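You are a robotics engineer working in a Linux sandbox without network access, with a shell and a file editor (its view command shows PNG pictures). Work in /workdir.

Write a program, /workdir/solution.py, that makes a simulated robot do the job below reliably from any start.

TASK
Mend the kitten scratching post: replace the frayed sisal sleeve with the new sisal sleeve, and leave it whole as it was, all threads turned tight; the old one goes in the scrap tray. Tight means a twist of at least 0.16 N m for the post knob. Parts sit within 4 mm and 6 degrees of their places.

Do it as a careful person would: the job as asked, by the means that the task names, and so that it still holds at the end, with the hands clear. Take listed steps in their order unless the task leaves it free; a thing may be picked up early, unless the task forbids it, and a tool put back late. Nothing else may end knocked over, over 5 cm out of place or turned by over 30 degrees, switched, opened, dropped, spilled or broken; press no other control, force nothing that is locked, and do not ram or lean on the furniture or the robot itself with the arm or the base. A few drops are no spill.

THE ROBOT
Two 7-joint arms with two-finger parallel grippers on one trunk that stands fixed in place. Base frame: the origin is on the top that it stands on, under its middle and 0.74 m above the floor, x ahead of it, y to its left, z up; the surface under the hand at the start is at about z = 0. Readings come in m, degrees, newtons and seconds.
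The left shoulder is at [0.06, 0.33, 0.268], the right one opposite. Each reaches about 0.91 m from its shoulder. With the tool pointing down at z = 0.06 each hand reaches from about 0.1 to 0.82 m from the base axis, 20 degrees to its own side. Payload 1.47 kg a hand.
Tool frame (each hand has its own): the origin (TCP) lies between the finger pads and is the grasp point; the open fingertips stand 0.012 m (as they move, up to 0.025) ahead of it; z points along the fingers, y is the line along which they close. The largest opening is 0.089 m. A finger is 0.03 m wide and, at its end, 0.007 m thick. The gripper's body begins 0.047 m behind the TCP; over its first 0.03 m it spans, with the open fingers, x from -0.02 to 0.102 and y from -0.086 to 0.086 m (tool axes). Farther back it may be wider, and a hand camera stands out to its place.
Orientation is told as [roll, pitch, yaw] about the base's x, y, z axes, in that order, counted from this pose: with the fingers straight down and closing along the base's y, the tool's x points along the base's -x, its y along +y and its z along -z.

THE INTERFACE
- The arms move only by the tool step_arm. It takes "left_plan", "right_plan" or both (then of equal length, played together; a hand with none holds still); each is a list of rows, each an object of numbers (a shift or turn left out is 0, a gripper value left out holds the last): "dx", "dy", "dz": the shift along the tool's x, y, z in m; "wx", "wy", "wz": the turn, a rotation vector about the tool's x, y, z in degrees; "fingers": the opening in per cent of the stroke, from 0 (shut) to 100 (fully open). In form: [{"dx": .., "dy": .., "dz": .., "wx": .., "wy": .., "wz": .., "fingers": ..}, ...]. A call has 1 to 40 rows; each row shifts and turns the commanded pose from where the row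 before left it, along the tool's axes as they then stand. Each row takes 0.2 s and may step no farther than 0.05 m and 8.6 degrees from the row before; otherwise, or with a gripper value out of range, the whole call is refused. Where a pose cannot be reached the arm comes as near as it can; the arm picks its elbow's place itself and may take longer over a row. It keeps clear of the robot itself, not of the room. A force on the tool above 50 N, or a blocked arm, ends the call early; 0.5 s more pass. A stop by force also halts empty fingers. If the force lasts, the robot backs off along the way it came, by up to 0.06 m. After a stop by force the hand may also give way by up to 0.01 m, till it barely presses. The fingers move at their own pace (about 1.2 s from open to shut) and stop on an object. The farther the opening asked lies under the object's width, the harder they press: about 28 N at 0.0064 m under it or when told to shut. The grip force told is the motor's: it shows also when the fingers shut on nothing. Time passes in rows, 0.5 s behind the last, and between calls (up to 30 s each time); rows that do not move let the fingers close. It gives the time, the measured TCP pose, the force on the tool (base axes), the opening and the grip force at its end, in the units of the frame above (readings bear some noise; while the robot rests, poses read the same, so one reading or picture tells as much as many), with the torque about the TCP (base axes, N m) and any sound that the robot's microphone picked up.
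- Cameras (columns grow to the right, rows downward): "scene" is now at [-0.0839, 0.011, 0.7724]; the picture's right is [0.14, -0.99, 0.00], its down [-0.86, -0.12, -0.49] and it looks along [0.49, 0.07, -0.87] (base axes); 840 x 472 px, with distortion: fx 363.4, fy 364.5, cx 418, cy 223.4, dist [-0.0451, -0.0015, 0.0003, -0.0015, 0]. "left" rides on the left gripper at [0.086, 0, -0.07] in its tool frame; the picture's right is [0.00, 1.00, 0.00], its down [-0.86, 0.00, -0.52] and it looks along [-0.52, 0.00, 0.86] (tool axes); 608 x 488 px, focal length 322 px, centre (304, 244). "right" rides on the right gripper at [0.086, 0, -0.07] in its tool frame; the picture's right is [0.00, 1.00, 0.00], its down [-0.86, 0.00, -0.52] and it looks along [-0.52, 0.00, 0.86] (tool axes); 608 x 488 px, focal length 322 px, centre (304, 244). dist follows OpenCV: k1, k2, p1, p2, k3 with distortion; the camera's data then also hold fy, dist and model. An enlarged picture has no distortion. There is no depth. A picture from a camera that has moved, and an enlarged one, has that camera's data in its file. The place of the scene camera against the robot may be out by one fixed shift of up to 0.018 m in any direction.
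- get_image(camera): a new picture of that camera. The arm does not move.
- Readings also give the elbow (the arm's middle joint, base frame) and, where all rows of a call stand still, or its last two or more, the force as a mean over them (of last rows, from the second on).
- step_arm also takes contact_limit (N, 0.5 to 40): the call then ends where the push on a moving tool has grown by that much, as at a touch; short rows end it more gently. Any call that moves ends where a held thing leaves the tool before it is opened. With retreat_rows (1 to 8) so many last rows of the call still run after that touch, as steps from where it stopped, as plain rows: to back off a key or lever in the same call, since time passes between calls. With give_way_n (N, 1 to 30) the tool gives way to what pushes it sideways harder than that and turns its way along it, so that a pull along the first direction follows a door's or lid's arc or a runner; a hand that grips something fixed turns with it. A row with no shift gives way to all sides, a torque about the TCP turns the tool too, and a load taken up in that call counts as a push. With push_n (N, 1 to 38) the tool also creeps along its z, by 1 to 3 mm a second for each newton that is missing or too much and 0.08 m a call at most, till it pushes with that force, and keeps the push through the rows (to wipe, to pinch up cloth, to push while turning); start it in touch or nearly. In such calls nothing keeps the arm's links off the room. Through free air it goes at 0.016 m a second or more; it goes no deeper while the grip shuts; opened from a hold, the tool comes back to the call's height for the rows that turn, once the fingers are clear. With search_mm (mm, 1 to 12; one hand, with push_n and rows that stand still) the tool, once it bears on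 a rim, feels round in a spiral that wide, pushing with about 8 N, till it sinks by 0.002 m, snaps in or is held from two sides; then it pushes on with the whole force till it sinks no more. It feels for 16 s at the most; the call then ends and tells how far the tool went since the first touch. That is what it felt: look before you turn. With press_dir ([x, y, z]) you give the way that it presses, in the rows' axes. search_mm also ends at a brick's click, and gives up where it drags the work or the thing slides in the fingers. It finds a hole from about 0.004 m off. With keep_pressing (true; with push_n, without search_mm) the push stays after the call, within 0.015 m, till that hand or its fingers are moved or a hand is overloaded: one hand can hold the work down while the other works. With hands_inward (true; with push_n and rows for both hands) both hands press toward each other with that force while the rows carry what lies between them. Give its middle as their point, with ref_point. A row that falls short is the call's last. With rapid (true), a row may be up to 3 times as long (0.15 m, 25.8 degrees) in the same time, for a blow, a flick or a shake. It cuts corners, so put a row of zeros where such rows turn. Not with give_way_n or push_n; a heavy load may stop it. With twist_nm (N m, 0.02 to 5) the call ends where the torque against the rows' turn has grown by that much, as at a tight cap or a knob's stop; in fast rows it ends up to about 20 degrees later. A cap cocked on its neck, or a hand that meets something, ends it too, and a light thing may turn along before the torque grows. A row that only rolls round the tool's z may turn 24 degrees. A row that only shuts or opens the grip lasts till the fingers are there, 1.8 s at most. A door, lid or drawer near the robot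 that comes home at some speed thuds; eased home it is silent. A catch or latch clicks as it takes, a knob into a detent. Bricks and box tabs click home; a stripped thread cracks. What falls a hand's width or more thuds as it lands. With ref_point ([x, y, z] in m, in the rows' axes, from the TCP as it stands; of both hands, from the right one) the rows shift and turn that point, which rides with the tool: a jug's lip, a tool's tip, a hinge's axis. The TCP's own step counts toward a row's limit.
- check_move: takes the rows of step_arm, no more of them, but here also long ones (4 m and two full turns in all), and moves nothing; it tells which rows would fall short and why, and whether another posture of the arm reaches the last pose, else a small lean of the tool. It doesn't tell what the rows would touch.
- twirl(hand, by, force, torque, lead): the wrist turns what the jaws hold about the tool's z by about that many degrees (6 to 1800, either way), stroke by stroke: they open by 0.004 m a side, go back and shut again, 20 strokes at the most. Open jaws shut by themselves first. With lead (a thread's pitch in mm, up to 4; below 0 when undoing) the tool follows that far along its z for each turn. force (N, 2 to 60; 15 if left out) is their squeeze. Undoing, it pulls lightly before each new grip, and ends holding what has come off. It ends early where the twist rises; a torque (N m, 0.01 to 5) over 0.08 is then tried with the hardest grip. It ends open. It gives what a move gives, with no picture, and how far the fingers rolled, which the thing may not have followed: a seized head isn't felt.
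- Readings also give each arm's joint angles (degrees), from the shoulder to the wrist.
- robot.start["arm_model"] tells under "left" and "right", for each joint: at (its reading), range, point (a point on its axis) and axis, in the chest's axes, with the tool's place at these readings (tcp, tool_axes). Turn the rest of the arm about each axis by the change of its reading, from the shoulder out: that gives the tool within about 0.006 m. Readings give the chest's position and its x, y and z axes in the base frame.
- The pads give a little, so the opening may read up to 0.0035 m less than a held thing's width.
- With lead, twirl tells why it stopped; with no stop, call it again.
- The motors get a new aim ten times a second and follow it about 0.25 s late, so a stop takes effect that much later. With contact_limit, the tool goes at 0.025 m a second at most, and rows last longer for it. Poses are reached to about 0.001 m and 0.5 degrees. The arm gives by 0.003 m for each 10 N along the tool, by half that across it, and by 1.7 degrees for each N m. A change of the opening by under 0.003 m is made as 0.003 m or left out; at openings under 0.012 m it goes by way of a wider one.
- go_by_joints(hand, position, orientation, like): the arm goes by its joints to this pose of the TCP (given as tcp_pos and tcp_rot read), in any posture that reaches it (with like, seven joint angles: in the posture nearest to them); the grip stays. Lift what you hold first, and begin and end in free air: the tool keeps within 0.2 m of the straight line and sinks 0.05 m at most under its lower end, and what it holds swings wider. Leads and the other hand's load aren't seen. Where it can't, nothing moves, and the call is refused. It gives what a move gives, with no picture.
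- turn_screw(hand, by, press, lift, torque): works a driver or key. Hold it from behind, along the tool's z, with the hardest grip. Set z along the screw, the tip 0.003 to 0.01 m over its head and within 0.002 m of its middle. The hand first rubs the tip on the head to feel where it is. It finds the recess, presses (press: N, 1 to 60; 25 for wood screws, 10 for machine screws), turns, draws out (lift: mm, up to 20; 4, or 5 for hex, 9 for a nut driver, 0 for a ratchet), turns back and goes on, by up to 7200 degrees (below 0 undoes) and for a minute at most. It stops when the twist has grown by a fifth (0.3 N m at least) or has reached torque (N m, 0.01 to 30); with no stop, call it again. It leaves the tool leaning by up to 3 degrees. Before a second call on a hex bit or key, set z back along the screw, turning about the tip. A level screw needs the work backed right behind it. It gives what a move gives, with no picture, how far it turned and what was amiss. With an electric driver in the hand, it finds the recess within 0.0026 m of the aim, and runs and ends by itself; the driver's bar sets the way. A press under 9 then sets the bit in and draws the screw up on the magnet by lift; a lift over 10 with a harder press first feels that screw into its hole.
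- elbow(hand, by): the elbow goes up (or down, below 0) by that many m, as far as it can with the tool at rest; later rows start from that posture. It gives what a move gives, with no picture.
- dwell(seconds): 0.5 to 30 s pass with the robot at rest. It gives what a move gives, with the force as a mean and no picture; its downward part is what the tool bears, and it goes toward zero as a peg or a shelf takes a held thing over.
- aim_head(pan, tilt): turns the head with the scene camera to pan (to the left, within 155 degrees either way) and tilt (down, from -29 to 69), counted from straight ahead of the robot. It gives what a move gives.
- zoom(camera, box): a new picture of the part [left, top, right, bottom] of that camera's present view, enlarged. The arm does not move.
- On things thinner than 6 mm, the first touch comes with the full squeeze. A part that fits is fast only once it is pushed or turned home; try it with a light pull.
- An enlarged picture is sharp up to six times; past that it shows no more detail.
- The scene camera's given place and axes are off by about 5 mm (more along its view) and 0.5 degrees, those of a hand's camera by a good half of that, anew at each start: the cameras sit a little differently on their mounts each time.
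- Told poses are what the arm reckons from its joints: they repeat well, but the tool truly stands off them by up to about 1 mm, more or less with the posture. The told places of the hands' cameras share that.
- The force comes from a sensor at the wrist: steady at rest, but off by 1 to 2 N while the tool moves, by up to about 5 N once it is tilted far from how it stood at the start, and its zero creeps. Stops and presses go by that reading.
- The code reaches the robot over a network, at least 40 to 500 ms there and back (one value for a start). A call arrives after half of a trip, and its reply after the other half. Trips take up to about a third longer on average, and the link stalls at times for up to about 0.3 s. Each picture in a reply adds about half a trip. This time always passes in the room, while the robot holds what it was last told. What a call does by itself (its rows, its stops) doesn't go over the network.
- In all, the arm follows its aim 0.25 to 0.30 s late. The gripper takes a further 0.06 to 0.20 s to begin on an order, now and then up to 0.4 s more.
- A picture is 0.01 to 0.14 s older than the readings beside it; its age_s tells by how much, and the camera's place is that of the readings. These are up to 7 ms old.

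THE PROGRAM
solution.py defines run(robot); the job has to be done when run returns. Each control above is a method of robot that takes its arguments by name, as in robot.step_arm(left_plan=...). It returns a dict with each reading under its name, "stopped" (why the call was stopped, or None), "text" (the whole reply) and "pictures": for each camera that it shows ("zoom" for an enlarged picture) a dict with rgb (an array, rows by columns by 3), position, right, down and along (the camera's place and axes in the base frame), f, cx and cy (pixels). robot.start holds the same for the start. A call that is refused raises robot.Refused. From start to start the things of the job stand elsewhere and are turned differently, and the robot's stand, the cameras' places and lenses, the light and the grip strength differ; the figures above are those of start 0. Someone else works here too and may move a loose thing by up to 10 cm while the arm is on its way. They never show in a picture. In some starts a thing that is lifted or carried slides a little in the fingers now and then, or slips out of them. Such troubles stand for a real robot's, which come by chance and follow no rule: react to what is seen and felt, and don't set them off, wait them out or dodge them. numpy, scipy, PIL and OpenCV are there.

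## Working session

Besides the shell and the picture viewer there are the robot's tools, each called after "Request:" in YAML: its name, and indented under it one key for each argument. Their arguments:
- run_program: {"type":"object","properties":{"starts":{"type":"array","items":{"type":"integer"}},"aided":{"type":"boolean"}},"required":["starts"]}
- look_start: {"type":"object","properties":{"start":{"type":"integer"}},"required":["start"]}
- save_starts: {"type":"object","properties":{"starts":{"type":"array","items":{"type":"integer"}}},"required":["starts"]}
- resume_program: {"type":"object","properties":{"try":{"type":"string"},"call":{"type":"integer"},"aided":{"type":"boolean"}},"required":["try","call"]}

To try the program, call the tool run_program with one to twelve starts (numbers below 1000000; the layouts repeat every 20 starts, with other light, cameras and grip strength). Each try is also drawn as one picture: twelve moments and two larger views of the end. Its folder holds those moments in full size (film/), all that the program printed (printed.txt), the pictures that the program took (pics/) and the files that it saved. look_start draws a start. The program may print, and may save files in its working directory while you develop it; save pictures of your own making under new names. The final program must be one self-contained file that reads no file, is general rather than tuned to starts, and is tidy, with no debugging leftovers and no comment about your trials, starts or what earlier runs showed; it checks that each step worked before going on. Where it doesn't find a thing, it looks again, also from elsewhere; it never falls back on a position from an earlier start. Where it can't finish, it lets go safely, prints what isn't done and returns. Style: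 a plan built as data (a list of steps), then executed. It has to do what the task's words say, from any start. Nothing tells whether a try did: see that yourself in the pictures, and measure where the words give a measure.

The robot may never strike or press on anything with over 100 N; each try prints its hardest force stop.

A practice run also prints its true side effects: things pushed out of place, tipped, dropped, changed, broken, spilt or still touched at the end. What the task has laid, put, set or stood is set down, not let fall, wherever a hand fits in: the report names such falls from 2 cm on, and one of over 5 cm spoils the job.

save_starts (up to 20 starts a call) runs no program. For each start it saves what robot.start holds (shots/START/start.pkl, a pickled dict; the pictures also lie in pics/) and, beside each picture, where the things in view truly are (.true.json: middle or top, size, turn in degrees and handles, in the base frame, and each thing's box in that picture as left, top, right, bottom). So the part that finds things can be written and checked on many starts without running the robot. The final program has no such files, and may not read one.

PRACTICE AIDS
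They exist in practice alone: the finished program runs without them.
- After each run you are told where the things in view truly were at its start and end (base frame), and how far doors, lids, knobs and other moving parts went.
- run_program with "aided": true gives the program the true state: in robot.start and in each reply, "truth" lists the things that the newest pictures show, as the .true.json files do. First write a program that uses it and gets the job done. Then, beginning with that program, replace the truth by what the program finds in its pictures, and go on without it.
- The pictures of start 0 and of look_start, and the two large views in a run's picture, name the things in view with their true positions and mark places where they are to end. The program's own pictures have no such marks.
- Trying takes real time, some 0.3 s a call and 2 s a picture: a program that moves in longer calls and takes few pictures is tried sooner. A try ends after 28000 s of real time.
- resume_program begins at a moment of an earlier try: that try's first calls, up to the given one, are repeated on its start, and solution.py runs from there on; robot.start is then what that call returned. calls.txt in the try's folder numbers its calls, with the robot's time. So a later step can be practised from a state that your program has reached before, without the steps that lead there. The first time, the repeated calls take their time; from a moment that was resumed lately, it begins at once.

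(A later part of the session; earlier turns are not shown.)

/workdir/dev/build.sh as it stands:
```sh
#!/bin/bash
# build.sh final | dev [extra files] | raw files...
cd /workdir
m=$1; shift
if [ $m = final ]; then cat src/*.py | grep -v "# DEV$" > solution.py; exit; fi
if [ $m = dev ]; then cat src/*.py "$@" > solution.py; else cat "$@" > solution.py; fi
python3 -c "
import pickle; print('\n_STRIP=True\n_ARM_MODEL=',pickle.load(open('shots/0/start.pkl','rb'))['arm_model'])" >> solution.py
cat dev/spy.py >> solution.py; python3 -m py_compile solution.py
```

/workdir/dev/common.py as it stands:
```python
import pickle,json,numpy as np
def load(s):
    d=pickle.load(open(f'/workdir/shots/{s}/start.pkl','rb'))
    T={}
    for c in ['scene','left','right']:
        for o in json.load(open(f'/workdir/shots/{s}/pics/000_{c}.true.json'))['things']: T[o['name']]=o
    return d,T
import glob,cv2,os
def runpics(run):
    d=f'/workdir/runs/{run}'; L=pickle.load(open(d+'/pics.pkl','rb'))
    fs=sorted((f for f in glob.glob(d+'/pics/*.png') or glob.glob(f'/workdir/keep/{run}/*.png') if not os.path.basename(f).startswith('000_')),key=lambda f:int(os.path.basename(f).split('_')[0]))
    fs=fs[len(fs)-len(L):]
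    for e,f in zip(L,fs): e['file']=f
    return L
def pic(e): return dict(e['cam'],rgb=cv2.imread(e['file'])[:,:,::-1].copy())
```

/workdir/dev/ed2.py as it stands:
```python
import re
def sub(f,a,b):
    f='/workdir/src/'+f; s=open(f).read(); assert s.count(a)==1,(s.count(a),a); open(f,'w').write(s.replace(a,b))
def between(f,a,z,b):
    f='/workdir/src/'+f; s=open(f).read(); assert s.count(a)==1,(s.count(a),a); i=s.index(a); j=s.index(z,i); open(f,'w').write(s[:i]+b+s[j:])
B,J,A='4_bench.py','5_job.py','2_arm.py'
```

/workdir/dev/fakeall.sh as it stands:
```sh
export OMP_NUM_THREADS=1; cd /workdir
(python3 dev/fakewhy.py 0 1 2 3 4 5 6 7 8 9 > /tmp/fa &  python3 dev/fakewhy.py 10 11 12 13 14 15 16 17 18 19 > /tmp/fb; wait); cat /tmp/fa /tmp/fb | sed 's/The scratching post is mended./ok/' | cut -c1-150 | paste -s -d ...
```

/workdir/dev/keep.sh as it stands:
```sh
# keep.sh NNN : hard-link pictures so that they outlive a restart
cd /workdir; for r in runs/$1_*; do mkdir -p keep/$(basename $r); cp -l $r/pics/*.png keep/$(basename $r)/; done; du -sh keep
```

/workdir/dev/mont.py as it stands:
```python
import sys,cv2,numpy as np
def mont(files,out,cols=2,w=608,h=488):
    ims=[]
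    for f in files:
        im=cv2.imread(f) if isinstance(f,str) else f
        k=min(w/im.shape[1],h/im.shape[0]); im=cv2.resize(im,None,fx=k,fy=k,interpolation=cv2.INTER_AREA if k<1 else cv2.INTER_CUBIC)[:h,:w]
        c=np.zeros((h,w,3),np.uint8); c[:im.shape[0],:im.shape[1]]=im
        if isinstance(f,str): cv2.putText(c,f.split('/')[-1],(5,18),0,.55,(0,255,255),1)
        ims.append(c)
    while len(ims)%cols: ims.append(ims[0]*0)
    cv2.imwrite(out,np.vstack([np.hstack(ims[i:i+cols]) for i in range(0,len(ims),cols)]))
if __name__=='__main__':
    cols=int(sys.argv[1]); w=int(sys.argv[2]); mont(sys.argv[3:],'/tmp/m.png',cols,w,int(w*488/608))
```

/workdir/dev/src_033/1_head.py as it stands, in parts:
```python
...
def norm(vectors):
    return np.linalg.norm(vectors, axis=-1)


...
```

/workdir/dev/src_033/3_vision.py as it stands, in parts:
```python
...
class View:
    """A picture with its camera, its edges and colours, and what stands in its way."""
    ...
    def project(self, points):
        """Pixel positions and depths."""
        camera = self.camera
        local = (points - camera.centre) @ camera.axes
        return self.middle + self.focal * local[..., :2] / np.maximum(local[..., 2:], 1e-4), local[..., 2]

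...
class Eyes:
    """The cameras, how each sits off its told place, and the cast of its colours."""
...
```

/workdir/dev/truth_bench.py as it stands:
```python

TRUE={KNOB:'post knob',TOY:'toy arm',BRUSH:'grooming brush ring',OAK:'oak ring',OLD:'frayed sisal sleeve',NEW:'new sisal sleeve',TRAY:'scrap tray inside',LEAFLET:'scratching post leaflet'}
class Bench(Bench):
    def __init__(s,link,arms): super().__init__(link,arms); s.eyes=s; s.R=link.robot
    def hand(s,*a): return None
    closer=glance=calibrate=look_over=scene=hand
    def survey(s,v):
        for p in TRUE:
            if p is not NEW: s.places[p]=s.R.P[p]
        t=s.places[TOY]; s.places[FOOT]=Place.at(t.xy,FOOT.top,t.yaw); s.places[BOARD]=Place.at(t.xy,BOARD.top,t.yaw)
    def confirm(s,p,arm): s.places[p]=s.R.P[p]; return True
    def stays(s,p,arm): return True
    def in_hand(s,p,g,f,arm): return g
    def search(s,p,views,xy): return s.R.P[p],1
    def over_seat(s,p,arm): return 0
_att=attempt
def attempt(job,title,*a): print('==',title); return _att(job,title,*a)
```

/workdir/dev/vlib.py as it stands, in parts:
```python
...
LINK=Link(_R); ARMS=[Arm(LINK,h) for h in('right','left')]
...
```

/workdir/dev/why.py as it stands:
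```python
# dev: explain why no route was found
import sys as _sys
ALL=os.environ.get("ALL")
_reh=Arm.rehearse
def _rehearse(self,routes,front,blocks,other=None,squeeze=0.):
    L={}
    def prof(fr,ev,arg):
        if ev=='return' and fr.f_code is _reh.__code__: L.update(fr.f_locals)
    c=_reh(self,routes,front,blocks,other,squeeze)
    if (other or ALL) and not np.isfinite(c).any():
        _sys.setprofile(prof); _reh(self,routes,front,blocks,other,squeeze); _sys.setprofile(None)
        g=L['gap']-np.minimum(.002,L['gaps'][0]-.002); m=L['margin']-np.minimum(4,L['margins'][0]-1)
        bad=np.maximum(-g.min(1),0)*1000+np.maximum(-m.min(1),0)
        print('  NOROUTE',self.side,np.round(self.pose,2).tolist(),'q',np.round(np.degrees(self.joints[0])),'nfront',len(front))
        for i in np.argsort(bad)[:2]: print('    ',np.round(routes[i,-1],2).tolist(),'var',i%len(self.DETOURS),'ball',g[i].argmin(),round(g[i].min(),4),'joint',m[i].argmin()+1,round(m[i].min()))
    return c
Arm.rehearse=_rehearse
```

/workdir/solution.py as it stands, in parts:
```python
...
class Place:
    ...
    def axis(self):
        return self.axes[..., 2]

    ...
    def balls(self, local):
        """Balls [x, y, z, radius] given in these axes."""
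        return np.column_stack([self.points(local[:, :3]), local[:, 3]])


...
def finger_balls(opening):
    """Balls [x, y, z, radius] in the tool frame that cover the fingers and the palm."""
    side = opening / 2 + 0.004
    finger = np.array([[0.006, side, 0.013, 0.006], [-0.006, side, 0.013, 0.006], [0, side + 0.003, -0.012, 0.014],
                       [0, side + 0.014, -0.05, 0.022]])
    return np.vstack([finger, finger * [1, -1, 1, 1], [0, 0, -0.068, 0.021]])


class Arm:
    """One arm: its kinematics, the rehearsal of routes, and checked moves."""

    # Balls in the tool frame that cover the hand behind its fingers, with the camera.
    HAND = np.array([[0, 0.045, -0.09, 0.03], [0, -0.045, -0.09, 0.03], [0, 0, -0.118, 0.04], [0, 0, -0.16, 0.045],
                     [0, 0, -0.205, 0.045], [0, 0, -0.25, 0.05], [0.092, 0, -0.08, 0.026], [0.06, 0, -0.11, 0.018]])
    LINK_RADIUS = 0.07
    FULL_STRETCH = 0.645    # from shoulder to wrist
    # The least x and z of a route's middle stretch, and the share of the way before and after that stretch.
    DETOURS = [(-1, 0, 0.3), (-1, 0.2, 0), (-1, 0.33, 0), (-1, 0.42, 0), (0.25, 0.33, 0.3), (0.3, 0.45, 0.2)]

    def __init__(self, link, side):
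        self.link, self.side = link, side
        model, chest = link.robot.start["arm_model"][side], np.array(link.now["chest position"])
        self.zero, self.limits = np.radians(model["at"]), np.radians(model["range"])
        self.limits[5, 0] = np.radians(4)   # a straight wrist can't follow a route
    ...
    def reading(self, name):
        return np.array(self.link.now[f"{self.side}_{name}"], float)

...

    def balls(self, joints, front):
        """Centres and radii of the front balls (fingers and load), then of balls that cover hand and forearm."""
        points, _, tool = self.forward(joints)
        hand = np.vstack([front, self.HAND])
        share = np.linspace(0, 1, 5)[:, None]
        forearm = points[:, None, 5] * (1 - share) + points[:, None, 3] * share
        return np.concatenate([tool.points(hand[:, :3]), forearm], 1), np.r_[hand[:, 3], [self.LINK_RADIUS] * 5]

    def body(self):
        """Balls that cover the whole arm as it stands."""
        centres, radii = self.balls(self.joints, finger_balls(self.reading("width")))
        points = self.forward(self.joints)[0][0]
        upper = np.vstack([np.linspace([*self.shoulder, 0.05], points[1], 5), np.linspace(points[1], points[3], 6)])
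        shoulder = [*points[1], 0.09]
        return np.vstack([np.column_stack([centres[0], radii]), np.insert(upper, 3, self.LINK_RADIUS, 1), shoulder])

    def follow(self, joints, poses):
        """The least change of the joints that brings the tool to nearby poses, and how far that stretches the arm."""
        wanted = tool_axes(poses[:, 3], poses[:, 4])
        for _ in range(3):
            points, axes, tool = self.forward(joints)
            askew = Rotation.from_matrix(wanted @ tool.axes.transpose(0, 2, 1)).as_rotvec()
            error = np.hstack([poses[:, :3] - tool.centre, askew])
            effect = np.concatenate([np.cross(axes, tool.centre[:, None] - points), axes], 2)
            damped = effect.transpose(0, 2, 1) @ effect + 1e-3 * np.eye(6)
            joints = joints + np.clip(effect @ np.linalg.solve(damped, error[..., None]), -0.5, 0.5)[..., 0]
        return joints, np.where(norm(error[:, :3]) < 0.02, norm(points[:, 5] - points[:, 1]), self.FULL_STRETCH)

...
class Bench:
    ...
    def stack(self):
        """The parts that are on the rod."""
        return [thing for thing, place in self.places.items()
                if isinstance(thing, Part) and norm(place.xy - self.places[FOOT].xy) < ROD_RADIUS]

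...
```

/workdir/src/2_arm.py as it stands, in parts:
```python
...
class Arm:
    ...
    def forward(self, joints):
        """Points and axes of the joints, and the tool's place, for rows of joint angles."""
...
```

View /workdir/runs/031_start116/film.png

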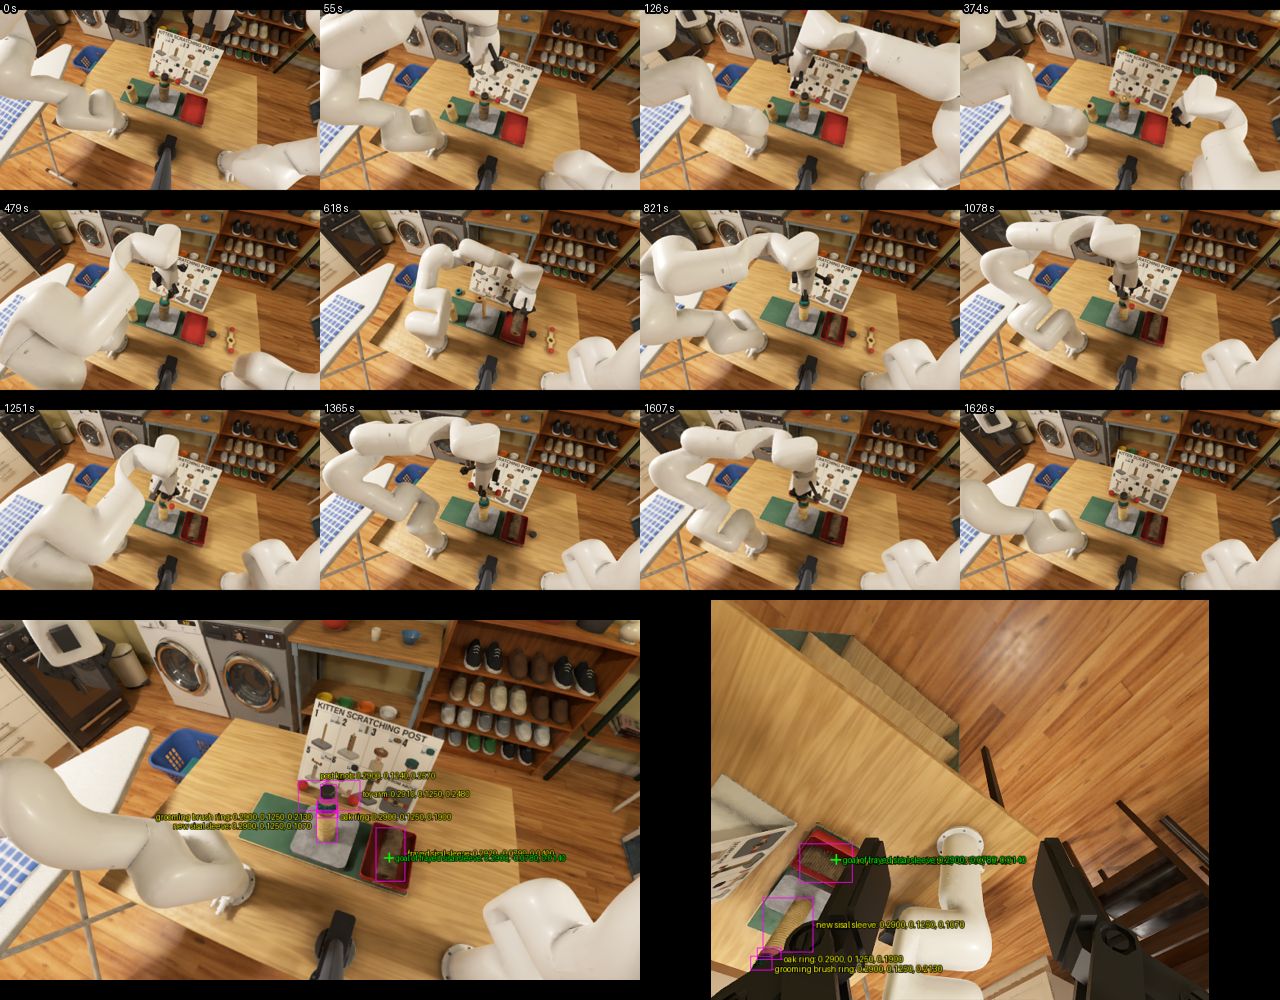

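```bash
cd /workdir && cat > /tmp/t116.py <<'EOF'
def run(robot):
    import pickle
    s=robot.start
    print({k:v for k,v in s.items() if k not in('pictures','truth','arm_model','text')})
    r=robot.get_image(camera='scene'); print(r.get('truth'))
    robot.get_image(camera='right'); robot.get_image(camera='left')
EOF
cp /tmp/t116.py solution.py; (bash dev/fakeall.sh > /tmp/fakeall.txt 2>&1 &) ; head -30 dev/fakewhy.py
```

```text
exec(open('/workdir/dev/fake.py').read()); exec(open('/workdir/dev/why.py').read())
for st in map(int,sys.argv[1:]):
    f=Fake(st)
    with quiet() as b: run(f)
    print(st,'\n'.join(l for l in b.getvalue().split('\n') if l and not l.startswith(('  go','==','  seated'))),f.now['t'])
```

Request:
resume_program:
  try: "031_start116"
  call: 83
  aided: true

```text
start 116: the program ran to its end; ended at 438 s after 3 calls; force stops 0; side effects: claw foot is still touched; claw arm is still touched; picture: runs/034_start116/film.png
truly, at the start (base frame, m): new sisal sleeve middle [0.229, 0.301, 0.085], turned 41.0 degrees; oak ring middle [0.29, 0.12, 0.19], turned -90.0 degrees; grooming brush ring middle [0.29, 0.12, 0.213], turned -90.0 degrees; toy arm middle [0.29, 0.12, 0.248], turned -90.0 degrees; post knob middle [0.29, 0.12, 0.257], turned -90.0 degrees; frayed sisal sleeve middle [0.29, 0.12, 0.107], turned -90.0 degrees; scrap tray inside top [0.29, -0.078, 0.014], turned -90.0 degrees
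truly, at the end (base frame, m): new sisal sleeve middle [0.229, 0.301, 0.085], turned 41.0 degrees; oak ring middle [0.29, 0.12, 0.19], turned -90.0 degrees; grooming brush ring middle [0.29, 0.12, 0.213], turned -90.0 degrees; toy arm middle [0.297, -0.301, 0.023], turned 0.0 degrees; post knob middle [0.297, -0.194, 0.014], turned 87.0 degrees; frayed sisal sleeve middle [0.29, 0.12, 0.107], turned -90.0 degrees; scrap tray inside top [0.29, -0.078, 0.014], turned -90.0 degrees; scrap tray middle [0.29, -0.078, 0.026], turned -90.0 degrees; kitten post foot middle [0.29, 0.12, 0.133], turned -90.0 degrees; mending board middle [0.29, 0.12, 0.005], turned -90.0 degrees
now the measured one', 't': 437.2, 'left_tcp_pos': [0.2963, -0.3009, 0.029], 'left_tcp_rot': [-0.6, -0.9, 0.3], 'left_wrist_force': [0.5, -0.4, 1.0], 'left_moment': [0.07, 0.07, 0.01], 'left_width': 0.046, 'left_grasp_force': 22.7, 'left_joint angles': [41.0, 65.9, 50.8, 67.5, -50.8, 67.4, -87.7], 'left_elbow': [0.2451, 0.1151, 0.3581], 'right_tcp_pos': [0.3159, -0.6198, 0.482], 'right_tcp_rot': [-0.2, 0.3, 130.9], 'right_wrist_force': [-0.2, 0.2, -0.1], 'right_moment': [-0.02, -0.02, 0.0], 'right_width': 0.0499, 'right_grasp_force': 0.0, 'right_joint angles': [-22.8, -11.4, -21.1, 85.6, -4.0, 104.8, 4.4], 'right_elbow': [0.044, -0.3441, 0.5649], "left joints allow a turn about the tool's z of": [90.0, -300.0], 'the left forearm leant on something, up to 56 N': '', 'chest position': [-0.0001, 0.0, 0.268], 'chest axes': [[1.0, 0.0, 0.0], [0.0, 1.0, 0.0], [0.0, 0.0, 1.0]], 'head pan, tilt': [20.0, 53.9], 'hardest press of base, trunk or arm so far': '56 N', 'stops so far': 1, 'stopped in row 10 (left hand)': 'the arm was blocked (forearm on something outside); the commanded pose is now the measured one'}
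[{'name': 'new sisal sleeve', 'centre': [0.229, 0.301, 0.085], 'size': [0.055, 0.052, 0.15], 'yaw': 41.0, 'tilt': 0, 'foot_top_z': [0.01, 0.16]}, {'name': 'oak ring', 'centre': [0.29, 0.12, 0.19], 'size': [0.058, 0.055, 0.016], 'yaw': -90.0, 'tilt': 0, 'foot_top_z': [0.182, 0.198]}, {'name': 'grooming brush ring', 'centre': [0.29, 0.12, 0.213], 'size': [0.054, 0.051, 0.03], 'yaw': -90.0, 'tilt': 0, 'foot_top_z': [0.198, 0.228]}, {'name': 'toy arm', 'centre': [0.297, -0.301, 0.023], 'size': [0.16, 0.046, 0.04], 'yaw': 0.0, 'tilt': 1, 'foot_top_z': [0.002, 0.045]}, {'name': 'post knob', 'centre': [0.297, -0.194, 0.014], 'size': [0.038, 0.038, 0.028], 'yaw': 87.0, 'tilt': 0, 'foot_top_z': [0.0, 0.028]}, {'name': 'frayed sisal sleeve', 'centre': [0.29, 0.12, 0.107], 'size': [0.055, 0.052, 0.15], 'yaw': -90.0, 'tilt': 0, 'foot_top_z': [0.032, 0.182]}, {'name': 'scrap tray inside', 'top': [0.29, -0.078, 0.014], 'size': [0.132, 0.178], 'yaw': -90.0}, {'name': 'scrap tray', 'centre': [0.29, -0.078, 0.026], 'size': [0.14, 0.186, 0.032], 'yaw': -90.0, 'tilt': 0, 'foot_top_z': [0.01, 0.042]}, {'name': 'kitten post foot', 'centre': [0.29, 0.12, 0.133], 'size': [0.18, 0.18, 0.246], 'yaw': -90.0, 'tilt': 0, 'foot_top_z': [0.01, 0.257]}, {'name': 'mending board', 'centre': [0.29, 0.12, 0.005], 'size': [0.55, 0.2, 0.01], 'yaw': -90.0, 'tilt': 0, 'foot_top_z': [0.0, 0.01]}]
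```

```bash
cd /workdir; bash dev/keep.sh 034 >/dev/null 2>&1; sed -n 1,60p dev/fake.py | cut -c1-220; cat > /tmp/k.py <<'EOF'
import pickle,numpy as np
s=pickle.load(open('/workdir/shots/16/start.pkl','rb'))
m=s['arm_model']['left']
for k in m: print(k,np.round(m[k],4).tolist())
print(s['left_elbow'],s['chest position'])
EOF
python3 /tmp/k.py; ls runs/034_start116/pics runs/034_start116/film
```

```text
# crude kinematic stand-in for the robot, to shake out coding errors and route planning.  fake.py v|q starts...
exec(open('/workdir/dev/vlib.py').read()); exec(open('/workdir/dev/truth_bench.py').read())
class Fake:
    class Refused(Exception): pass
    def __init__(s,st):
        s.start,s.T=load(st); s.now=dict(s.start); t=s.T['toy arm']; c=np.array(t['centre'][:2]); s.post=c
        s.T.setdefault('scrap tray inside',dict(centre=[*(c+.198*heading(t['yaw'])),.026],yaw=t['yaw']))
        s.T.setdefault('scratching post leaflet',dict(centre=[*(c+.27*heading(t['yaw']+90)),.026],yaw=t['yaw']))
        s.T.setdefault('new sisal sleeve',dict(centre=[*(c-.17*heading(t['yaw'])),.085],yaw=t['yaw'],tilt=0))
        for p in (KNOB,BRUSH,OAK,OLD): s.T.setdefault(TRUE[p],dict(centre=[*c,p.seat+p.height/2],yaw=t['yaw'],tilt=0))
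        s.P={p:true(dict(truth=s.T),p) for p in TRUE}
        s.link=Link(s); s.link.now=s.now; s.A={h:Arm(s.link,h) for h in('left','right')}; s.held=None; s.hook=lambda:None
    def check_move(s,**k): return {'text':'ok'}
    def go_by_joints(s,hand,like,**k):
        a=s.A[hand]; q=np.radians(like)[None]; p=a.pose[None]
        for _ in range(5): q,_m=a.follow(q,p)
        s.now[hand+'_joint angles']=np.degrees(q[0]); print('  untwist'); return dict(s.now,stopped=None)
    def grab(s,h):
        a=s.A[h]; p=min((p for p in TRUE if isinstance(p,Part)),key=lambda p:abs(norm(s.P[p].centre-a.tool.centre)-p.grip))
        s.held=(p,a.tool.inverse()@s.P[p]); s.now[h+'_width']=p.width; s.now[h+'_grasp_force']=25
    def twirl(s,hand,by,**k):
        if by<0: s.grab(hand)
        else: s.held=None; s.P[KNOB]=Place.at(s.post,.257); s.now[hand+'_tcp_pos']=np.r_[s.post,.272]
        return dict(s.now,stopped='come off, rose to the torque',**{'fingers rolled':2100})
    def step_arm(s,contact_limit=None,give_way_n=None,**k):
        (h,rows),=k.items(); h=h[:-5]; a=s.A[h]
        for r in rows:
            if 'fingers' in r:
                w=r['fingers']*.00089
                if len(r)==1 and w<s.now[h+'_width']-.001: s.grab(h)
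                else:
                    if s.held and norm(s.P[s.held[0]].xy-s.post)>.01: p=s.held[0]; s.P[p]=levelled(p,s.P[p],.014*(norm(s.P[p].xy-s.P[TRAY].xy)<.05))
                    s.now[h+'_width']=w; s.held=None; s.now[h+'_grasp_force']=0
            g=lambda *n:np.array([r.get(x,0) for x in n],float)
            t=a.tool@Place(g('dx','dy','dz'),Rotation.from_rotvec(g('wx','wy','wz'),degrees=True).as_matrix())
            s.now[h+'_tcp_pos']=t.centre; s.now[h+'_tcp_rot']=Rotation.from_matrix(t.axes@np.diag([-1,1,-1])).as_euler('xyz',degrees=True)
            a.aim=t; q,m=a.follow(a.joints,a.pose[None]); s.now[h+'_joint angles']=np.degrees(q[0]); s.now['t']=round(s.now['t']+.2,1)
            if s.held:
                p,gr=s.held; q=s.P[p]=t@gr
                if s.hook(): s.held=None; s.now[h+'_width']=.02; return dict(s.now,stopped='left the tool')
                fl=p.seat+(.007 if p is KNOB else 0) if norm(q.xy-s.post)<.01 else .014 if norm(q.xy-s.P[TRAY].xy)<.05 else 0
                d=fl-q.z+half_height(p,q.axis)
                if contact_limit and d>0:
                    s.now[h+'_tcp_pos']=t.centre+[0,0,d]; s.P[p]=a.tool@gr; return dict(s.now,stopped='as was asked')
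        return dict(s.now,stopped=None)
_tr=Job.travel
def travel(s,*a,**k):
    g=_tr(s,*a,**k); print('  go',s.arm.side[0],np.round(g,2).tolist()); return g
Job.travel=travel
if sys.argv[0].endswith('fake.py'):
    for st in map(int,sys.argv[2:]):
        t0=time.time(); f=Fake(st)
        try:
            with quiet() as b: run(f)
        finally: print(st,'\n'.join(l for l in b.getvalue().split('\n') if l and (sys.argv[1]=='v' or not l.startswith(('  ','==')))),f.now['t'],round(time.time()-t0))
at [72.73, -50.11, -20.76, 103.13, -19.13, 123.48, -131.88]
range [[-175.0, 175.0], [-116.0, 118.0], [-175.0, 175.0], [-3.0, 181.0], [-175.0, 175.0], [-95.0, 178.0], [-175.0, 175.0]]
point [[0.06, 0.33, 0.0], [0.06, 0.33, 0.0], [-0.0067, 0.5447, 0.1879], [0.0204, 0.5202, 0.2256], [0.2023, 0.3543, 0.476], [0.2023, 0.3543, 0.476], [0.2531, 0.2976, 0.3792]]
axis [[0.0, 0.0, -1.0], [0.9549, 0.2968, 0.0], [0.2278, -0.7327, -0.6413], [0.8255, 0.4946, -0.272], [-0.5547, 0.6216, -0.5531], [0.7456, 0.6664, 0.0011], [-0.002, 0.0006, 1.0]]
runs/034_start116/film:
00_0s.png
01_16s.png
02_48s.png
03_65s.png
04_80s.png
05_106s.png
06_126s.png
07_160s.png
08_293s.png
09_375s.png
10_422s.png
11_438s.png

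runs/034_start116/pics:
106_scene.json
106_scene.png
107_right.json
107_right.png
108_left.json
108_left.pngTraceback (most recent call last):
  File "/tmp/k.py", line 4, in <module>
    for k in m: print(k,np.round(m[k],4).tolist())
                        ~~~~~~~~^^^^^^^^
    return _wrapfunc(a, 'round', decimals=decimals, out=out)
    return _wrapit(obj, method, *args, **kwds)
    result = getattr(arr, method)(*args, **kwds)
numpy._core._exceptions._UFuncOutputCastingError: Cannot cast ufunc 'multiply' output from dtype('float64') to dtype('bool') with casting rule 'same_kind'
```

```bash
cd /workdir && cat dev/vlib.py | cut -c1-200 | head -50; python3 dev/mont.py 2 840 runs/034_start116/pics/106_scene.png runs/034_start116/pics/107_right.png runs/034_start116/film/11_438s.png runs/034_start116/pics/108_left.png
```

```text
import sys,glob; sys.path.insert(0,'/workdir/dev')
from common import *; from mont import mont
np.set_printoptions(suppress=True,precision=3,linewidth=200)
for f in sorted(glob.glob('/workdir/src/*.py')): exec(compile(open(f).read(),f,'exec'))
TRUE={KNOB:'post knob',TOY:'toy arm',BRUSH:'grooming brush ring',OAK:'oak ring',OLD:'frayed sisal sleeve',NEW:'new sisal sleeve',TRAY:'scrap tray inside',LEAFLET:'scratching post leaflet'}
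class _R: start=load(0)[0]
LINK=Link(_R); ARMS=[Arm(LINK,h) for h in('right','left')]
def view(e,eyes):
    LINK.now=e['now']; return View(e['args']['camera'],pic(e),eyes or Eyes(LINK,ARMS))
def true(e,p):
    t=e['truth'][TRUE[p]]; c=t.get('centre',t.get('top')); tilt=t.get('tilt',0)
    return Place.at(c[:2],c[2]-.0125*(p is TOY) if isinstance(p,Part) else p.top,t['yaw']+(90 if p is TRAY else 0),90*round(tilt/90))
def bgr(e):
    p=pic(e); im=p['rgb'][:,:,::-1].copy()
    if 'dist' in p: im=cv2.undistort(im,np.array([[p['f'],0,p['cx']-.5],[0,p['fy'],p['cy']-.5],[0,0,1]]),p['dist'])
    return im
import pickle
MOUNTS={r:{n:nudge(x) for n,x in m.items()} for r,m in pickle.load(open('/workdir/dev/mounts.pkl','rb')).items()}
def draw(im,v,th,pl,col=(0,255,255),k=1,o=(0,0)):
    for line,w in outline(th,pl[None],v.camera.centre):
        px,d=v.project(line); w=np.broadcast_to(w,(1,line.shape[1]-1))[0]; m=(px[0,1:]+px[0,:-1])/2; s=v.sees(m[None],d[:,1:])[0]
        for a,ww,ss in zip(m,w,s):
            if ww>.05 and abs(a).max()<3000: cv2.circle(im,tuple(np.round(16*((a-o+.5)*k-.5)).astype(int)),24,col if ss else (255,0,0),-1,cv2.LINE_AA,4)
    return im
def crop(e,v,th,*pls,size=400,text=''):
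    px=np.vstack([v.project(l)[0][0] for l,w in outline(th,pls[0][None],v.camera.centre)]); im=bgr(e); px=np.clip(px,0,im.shape[1::-1])
    c=(px.min(0)+px.max(0))/2; r=max(np.ptp(px,axis=0).max()*.58,12); o=np.round(c-r); k=size/(2*r)
    out=cv2.warpAffine(im,np.array([[k,0,(.5-o[0])*k-.5],[0,k,(.5-o[1])*k-.5]]),(size,size),flags=cv2.INTER_CUBIC)
    for pl,col in zip(pls,[(0,255,255),(255,0,255)]): draw(out,v,th,pl,col,k,o)
    cv2.putText(out,text,(3,14),0,.5,(0,0,0),3); cv2.putText(out,text,(3,14),0,.5,(255,255,255),1); return out
import io,contextlib,time
@contextlib.contextmanager
def quiet():
    b=io.StringIO()
    with contextlib.redirect_stdout(b): yield b
def setup(run):
    L=runpics(run); b=Bench(LINK,ARMS); M=b.eyes
    S=[view(e,M) for e in L if e['args']['camera']=='scene'][:2]; H=[view(e,M) for e in L if e['tag'] in('hand','calib')][:8]
    with quiet() as b.said: b.survey(S[:1]); b.arms=[a for a in ARMS if any(h.name==a.side for h in H)]; b.calibrate(H+S); b.arms=ARMS
    return L,b,H,S
def setup2(run):
    L=runpics(run); b=Bench(LINK,ARMS); M=b.eyes
    with quiet() as b.said:
        b.survey([view(e,M) for e in L if e['tag'].startswith(('find the post','survey'))][-1]); b.calibrate([view(e,M) for e in L if e['tag'].startswith(('measure','calibrate'))])
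    return L,b
def setup3(run):
    f='/tmp/setup_%s.pkl'%run; things={t.name:t for t in (BOARD,FOOT,TRAY,LEAFLET,KNOB,TOY,BRUSH,OAK,OLD,NEW)}
    if not os.path.exists(f):
        L,b=setup2(run); pickle.dump(({t.name:(p.centre,p.axes) for t,p in b.places.items()},{n:(p.centre,p.axes) for n,p in b.eyes.mounts.items()}),open(f,'wb'))
    P,M=pickle.load(open(f,'rb')); b=Bench(LINK,ARMS); b.places={things[n]:Place(*p) for n,p in P.items()}; b.eyes.mounts.update({n:Place(*p) for n,p in M.items()})
```

View /tmp/m.png

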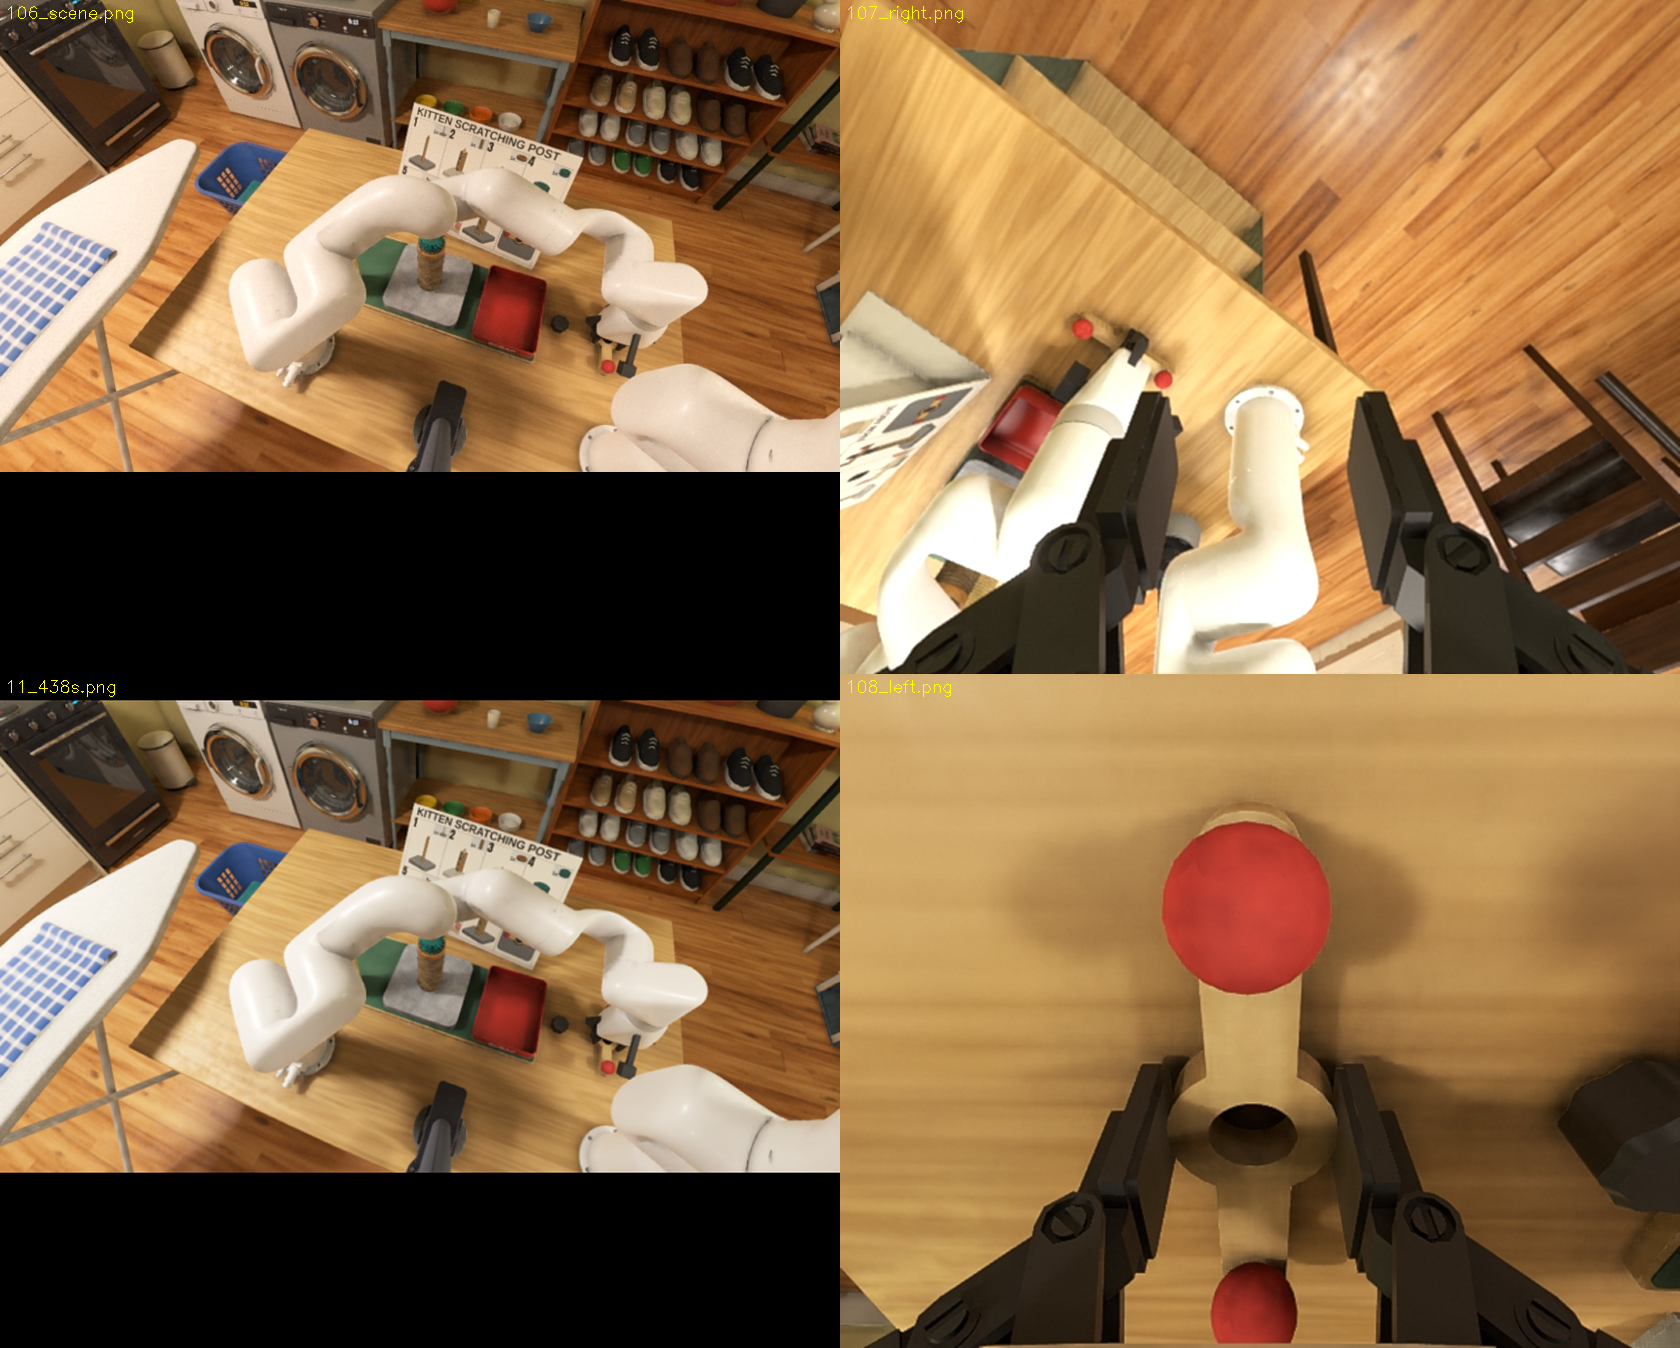

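```bash
cd /workdir && cat > /tmp/k.py <<'EOF'
exec(open('/workdir/dev/vlib.py').read())
import json
j=json.load(open('runs/034_start116/pics/106_scene.json')); 
from PIL import Image
j['rgb']=np.array(Image.open('runs/034_start116/pics/106_scene.png').convert('RGB'))
a=ARMS[1]; q=np.radians([[41.0, 65.9, 50.8, 67.5, -50.8, 67.4, -87.7]])
P,X,T=a.forward(q); P=P[0]; X=X[0]; print(P,X,T.centre)
stud=np.array([.29,.12,.257]); d=stud-P[3]; print('along',d@X[3],'radial',norm(d-(d@X[3])*X[3]),'along forearm',d@X[4])
v=View('scene',j,Eyes(LINK,ARMS))
im=cv2.undistort(j['rgb'][:,:,::-1].copy(),np.array([[j['f'],0,j['cx']-.5],[0,j['fy'],j['cy']-.5],[0,0,1]]),np.array(j['dist']))
im=cv2.resize(im,None,fx=2,fy=2)
def c(p,r,col):
    px,dd=v.project(p); cv2.circle(im,tuple((2*px).astype(int)),int(2*v.focal[0]*r/dd),col,1,cv2.LINE_AA)
for s in np.linspace(0,1,5): c(P[5]*(1-s)+P[3]*s,.07,(0,0,255))
for s in (.09,.18,.27): c(P[5]+s*X[4],.07,(255,0,0))
for s in (-.055,.055): c(P[3]+s*X[3],.07,(0,160,0) if s>0 else (255,0,0)); print(norm(P[3]+s*X[3]-stud))
c(P[5]+.05*X[5],.05,(0,160,0))
cv2.imwrite('/tmp/m.png',im[200:800,400:1500])
EOF
python3 /tmp/k.py
```

```text
[[ 0.06   0.33   0.268]
 [ 0.06   0.33   0.268]
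 [ 0.262  0.155  0.388]
 [ 0.245  0.115  0.357]
 [ 0.295 -0.223  0.275]
 [ 0.295 -0.223  0.275]
 [ 0.294 -0.299  0.178]] [[ 0.     0.    -1.   ]
 [ 0.656  0.755  0.   ]
 [-0.689  0.599 -0.408]
 [ 0.654  0.269 -0.707]
 [ 0.026  0.926  0.377]
 [ 0.999 -0.035  0.016]
 [-0.016  0.009  1.   ]] [[ 0.296 -0.301  0.028]]
along 0.10142892658417144 radial 0.042197768522759325 along forearm -0.03195525157653078
0.16202055653705325
0.06273991466410168
```

View /tmp/m.png

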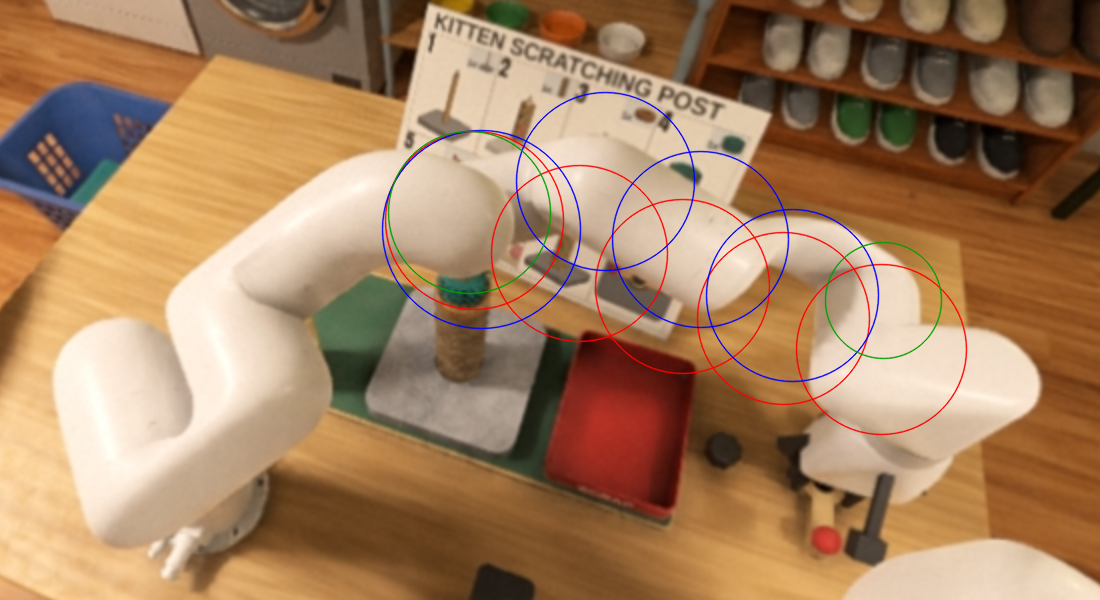

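```bash
cd /workdir && cat /tmp/fakeall.txt; cat > /tmp/e.py <<'EOF'
exec(open('/workdir/dev/ed2.py').read())
between(A,'    def balls(self, joints, front):','    def follow(','''    def balls(self, joints, front):
        """Centres and radii of the front balls (fingers and load), then of balls that cover the hand and the links."""
        points, axes, tool = self.forward(joints)
        hand = np.vstack([front, self.HAND])
        links = [points[:, 5] + along * axes[:, 4] + aside * axes[:, 5] for along, aside in self.FOREARM]
        links += [points[:, 3] + aside * axes[:, 3] for aside in self.ELBOW] + [0.3 * points[:, 1] + 0.7 * points[:, 2]]
        centres = np.concatenate([tool.points(hand[:, :3]), np.stack(links, 1)], 1)
        return centres, np.r_[hand[:, 3], [self.LINK_RADIUS] * len(links)]

    def body(self):
        """Balls that cover the whole arm as it stands."""
        centres, radii = self.balls(self.joints, finger_balls(self.reading("width")))
        points = self.forward(self.joints)[0][0]
        upper = np.vstack([np.linspace([*self.shoulder, 0.05], points[1], 5), np.linspace(points[1], points[3], 6)])
        shoulder = [*points[1], 0.09]
        return np.vstack([np.column_stack([centres[0], radii]), np.insert(upper, 3, self.LINK_RADIUS, 1), shoulder])

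''')
sub(A,'''    LINK_RADIUS = 0.07
''','''    # Balls that cover the links: back from the wrist and aside along its axis, and aside along the elbow's axis.
    LINK_RADIUS, FOREARM, ELBOW = 0.07, [(0, 0), (0.07, 0.025), (0.16, 0), (0.27, 0)], (-0.02, 0.07)
''')
EOF
python3 /tmp/e.py && bash dev/build.sh final && python3 -m py_compile solution.py; awk 'length>120' solution.py; bash dev/fakeall.sh
```

```text
0 ok 326.6|1 ok 301.8|2 ok 336.6|3   untwist|ok 340.8|4   untwist|ok 328.6|5 ok 325.6|6 ok 319.4|7   untwist|ok 308.0|8 ok 325.0|9 ok 308.8|10 ok 324.0|11 ok 301.0|12 ok 324.2|13 ok 314.0|14 ok 300.2|15 ok 294.0|16   untwist|ok 314.2|17 ok 316.4|18 ok 320.0|19 ok 309.0
Still running in the background as job /tmp/bash_jobs.1000/535bb76ae331 (pid 7285).
```

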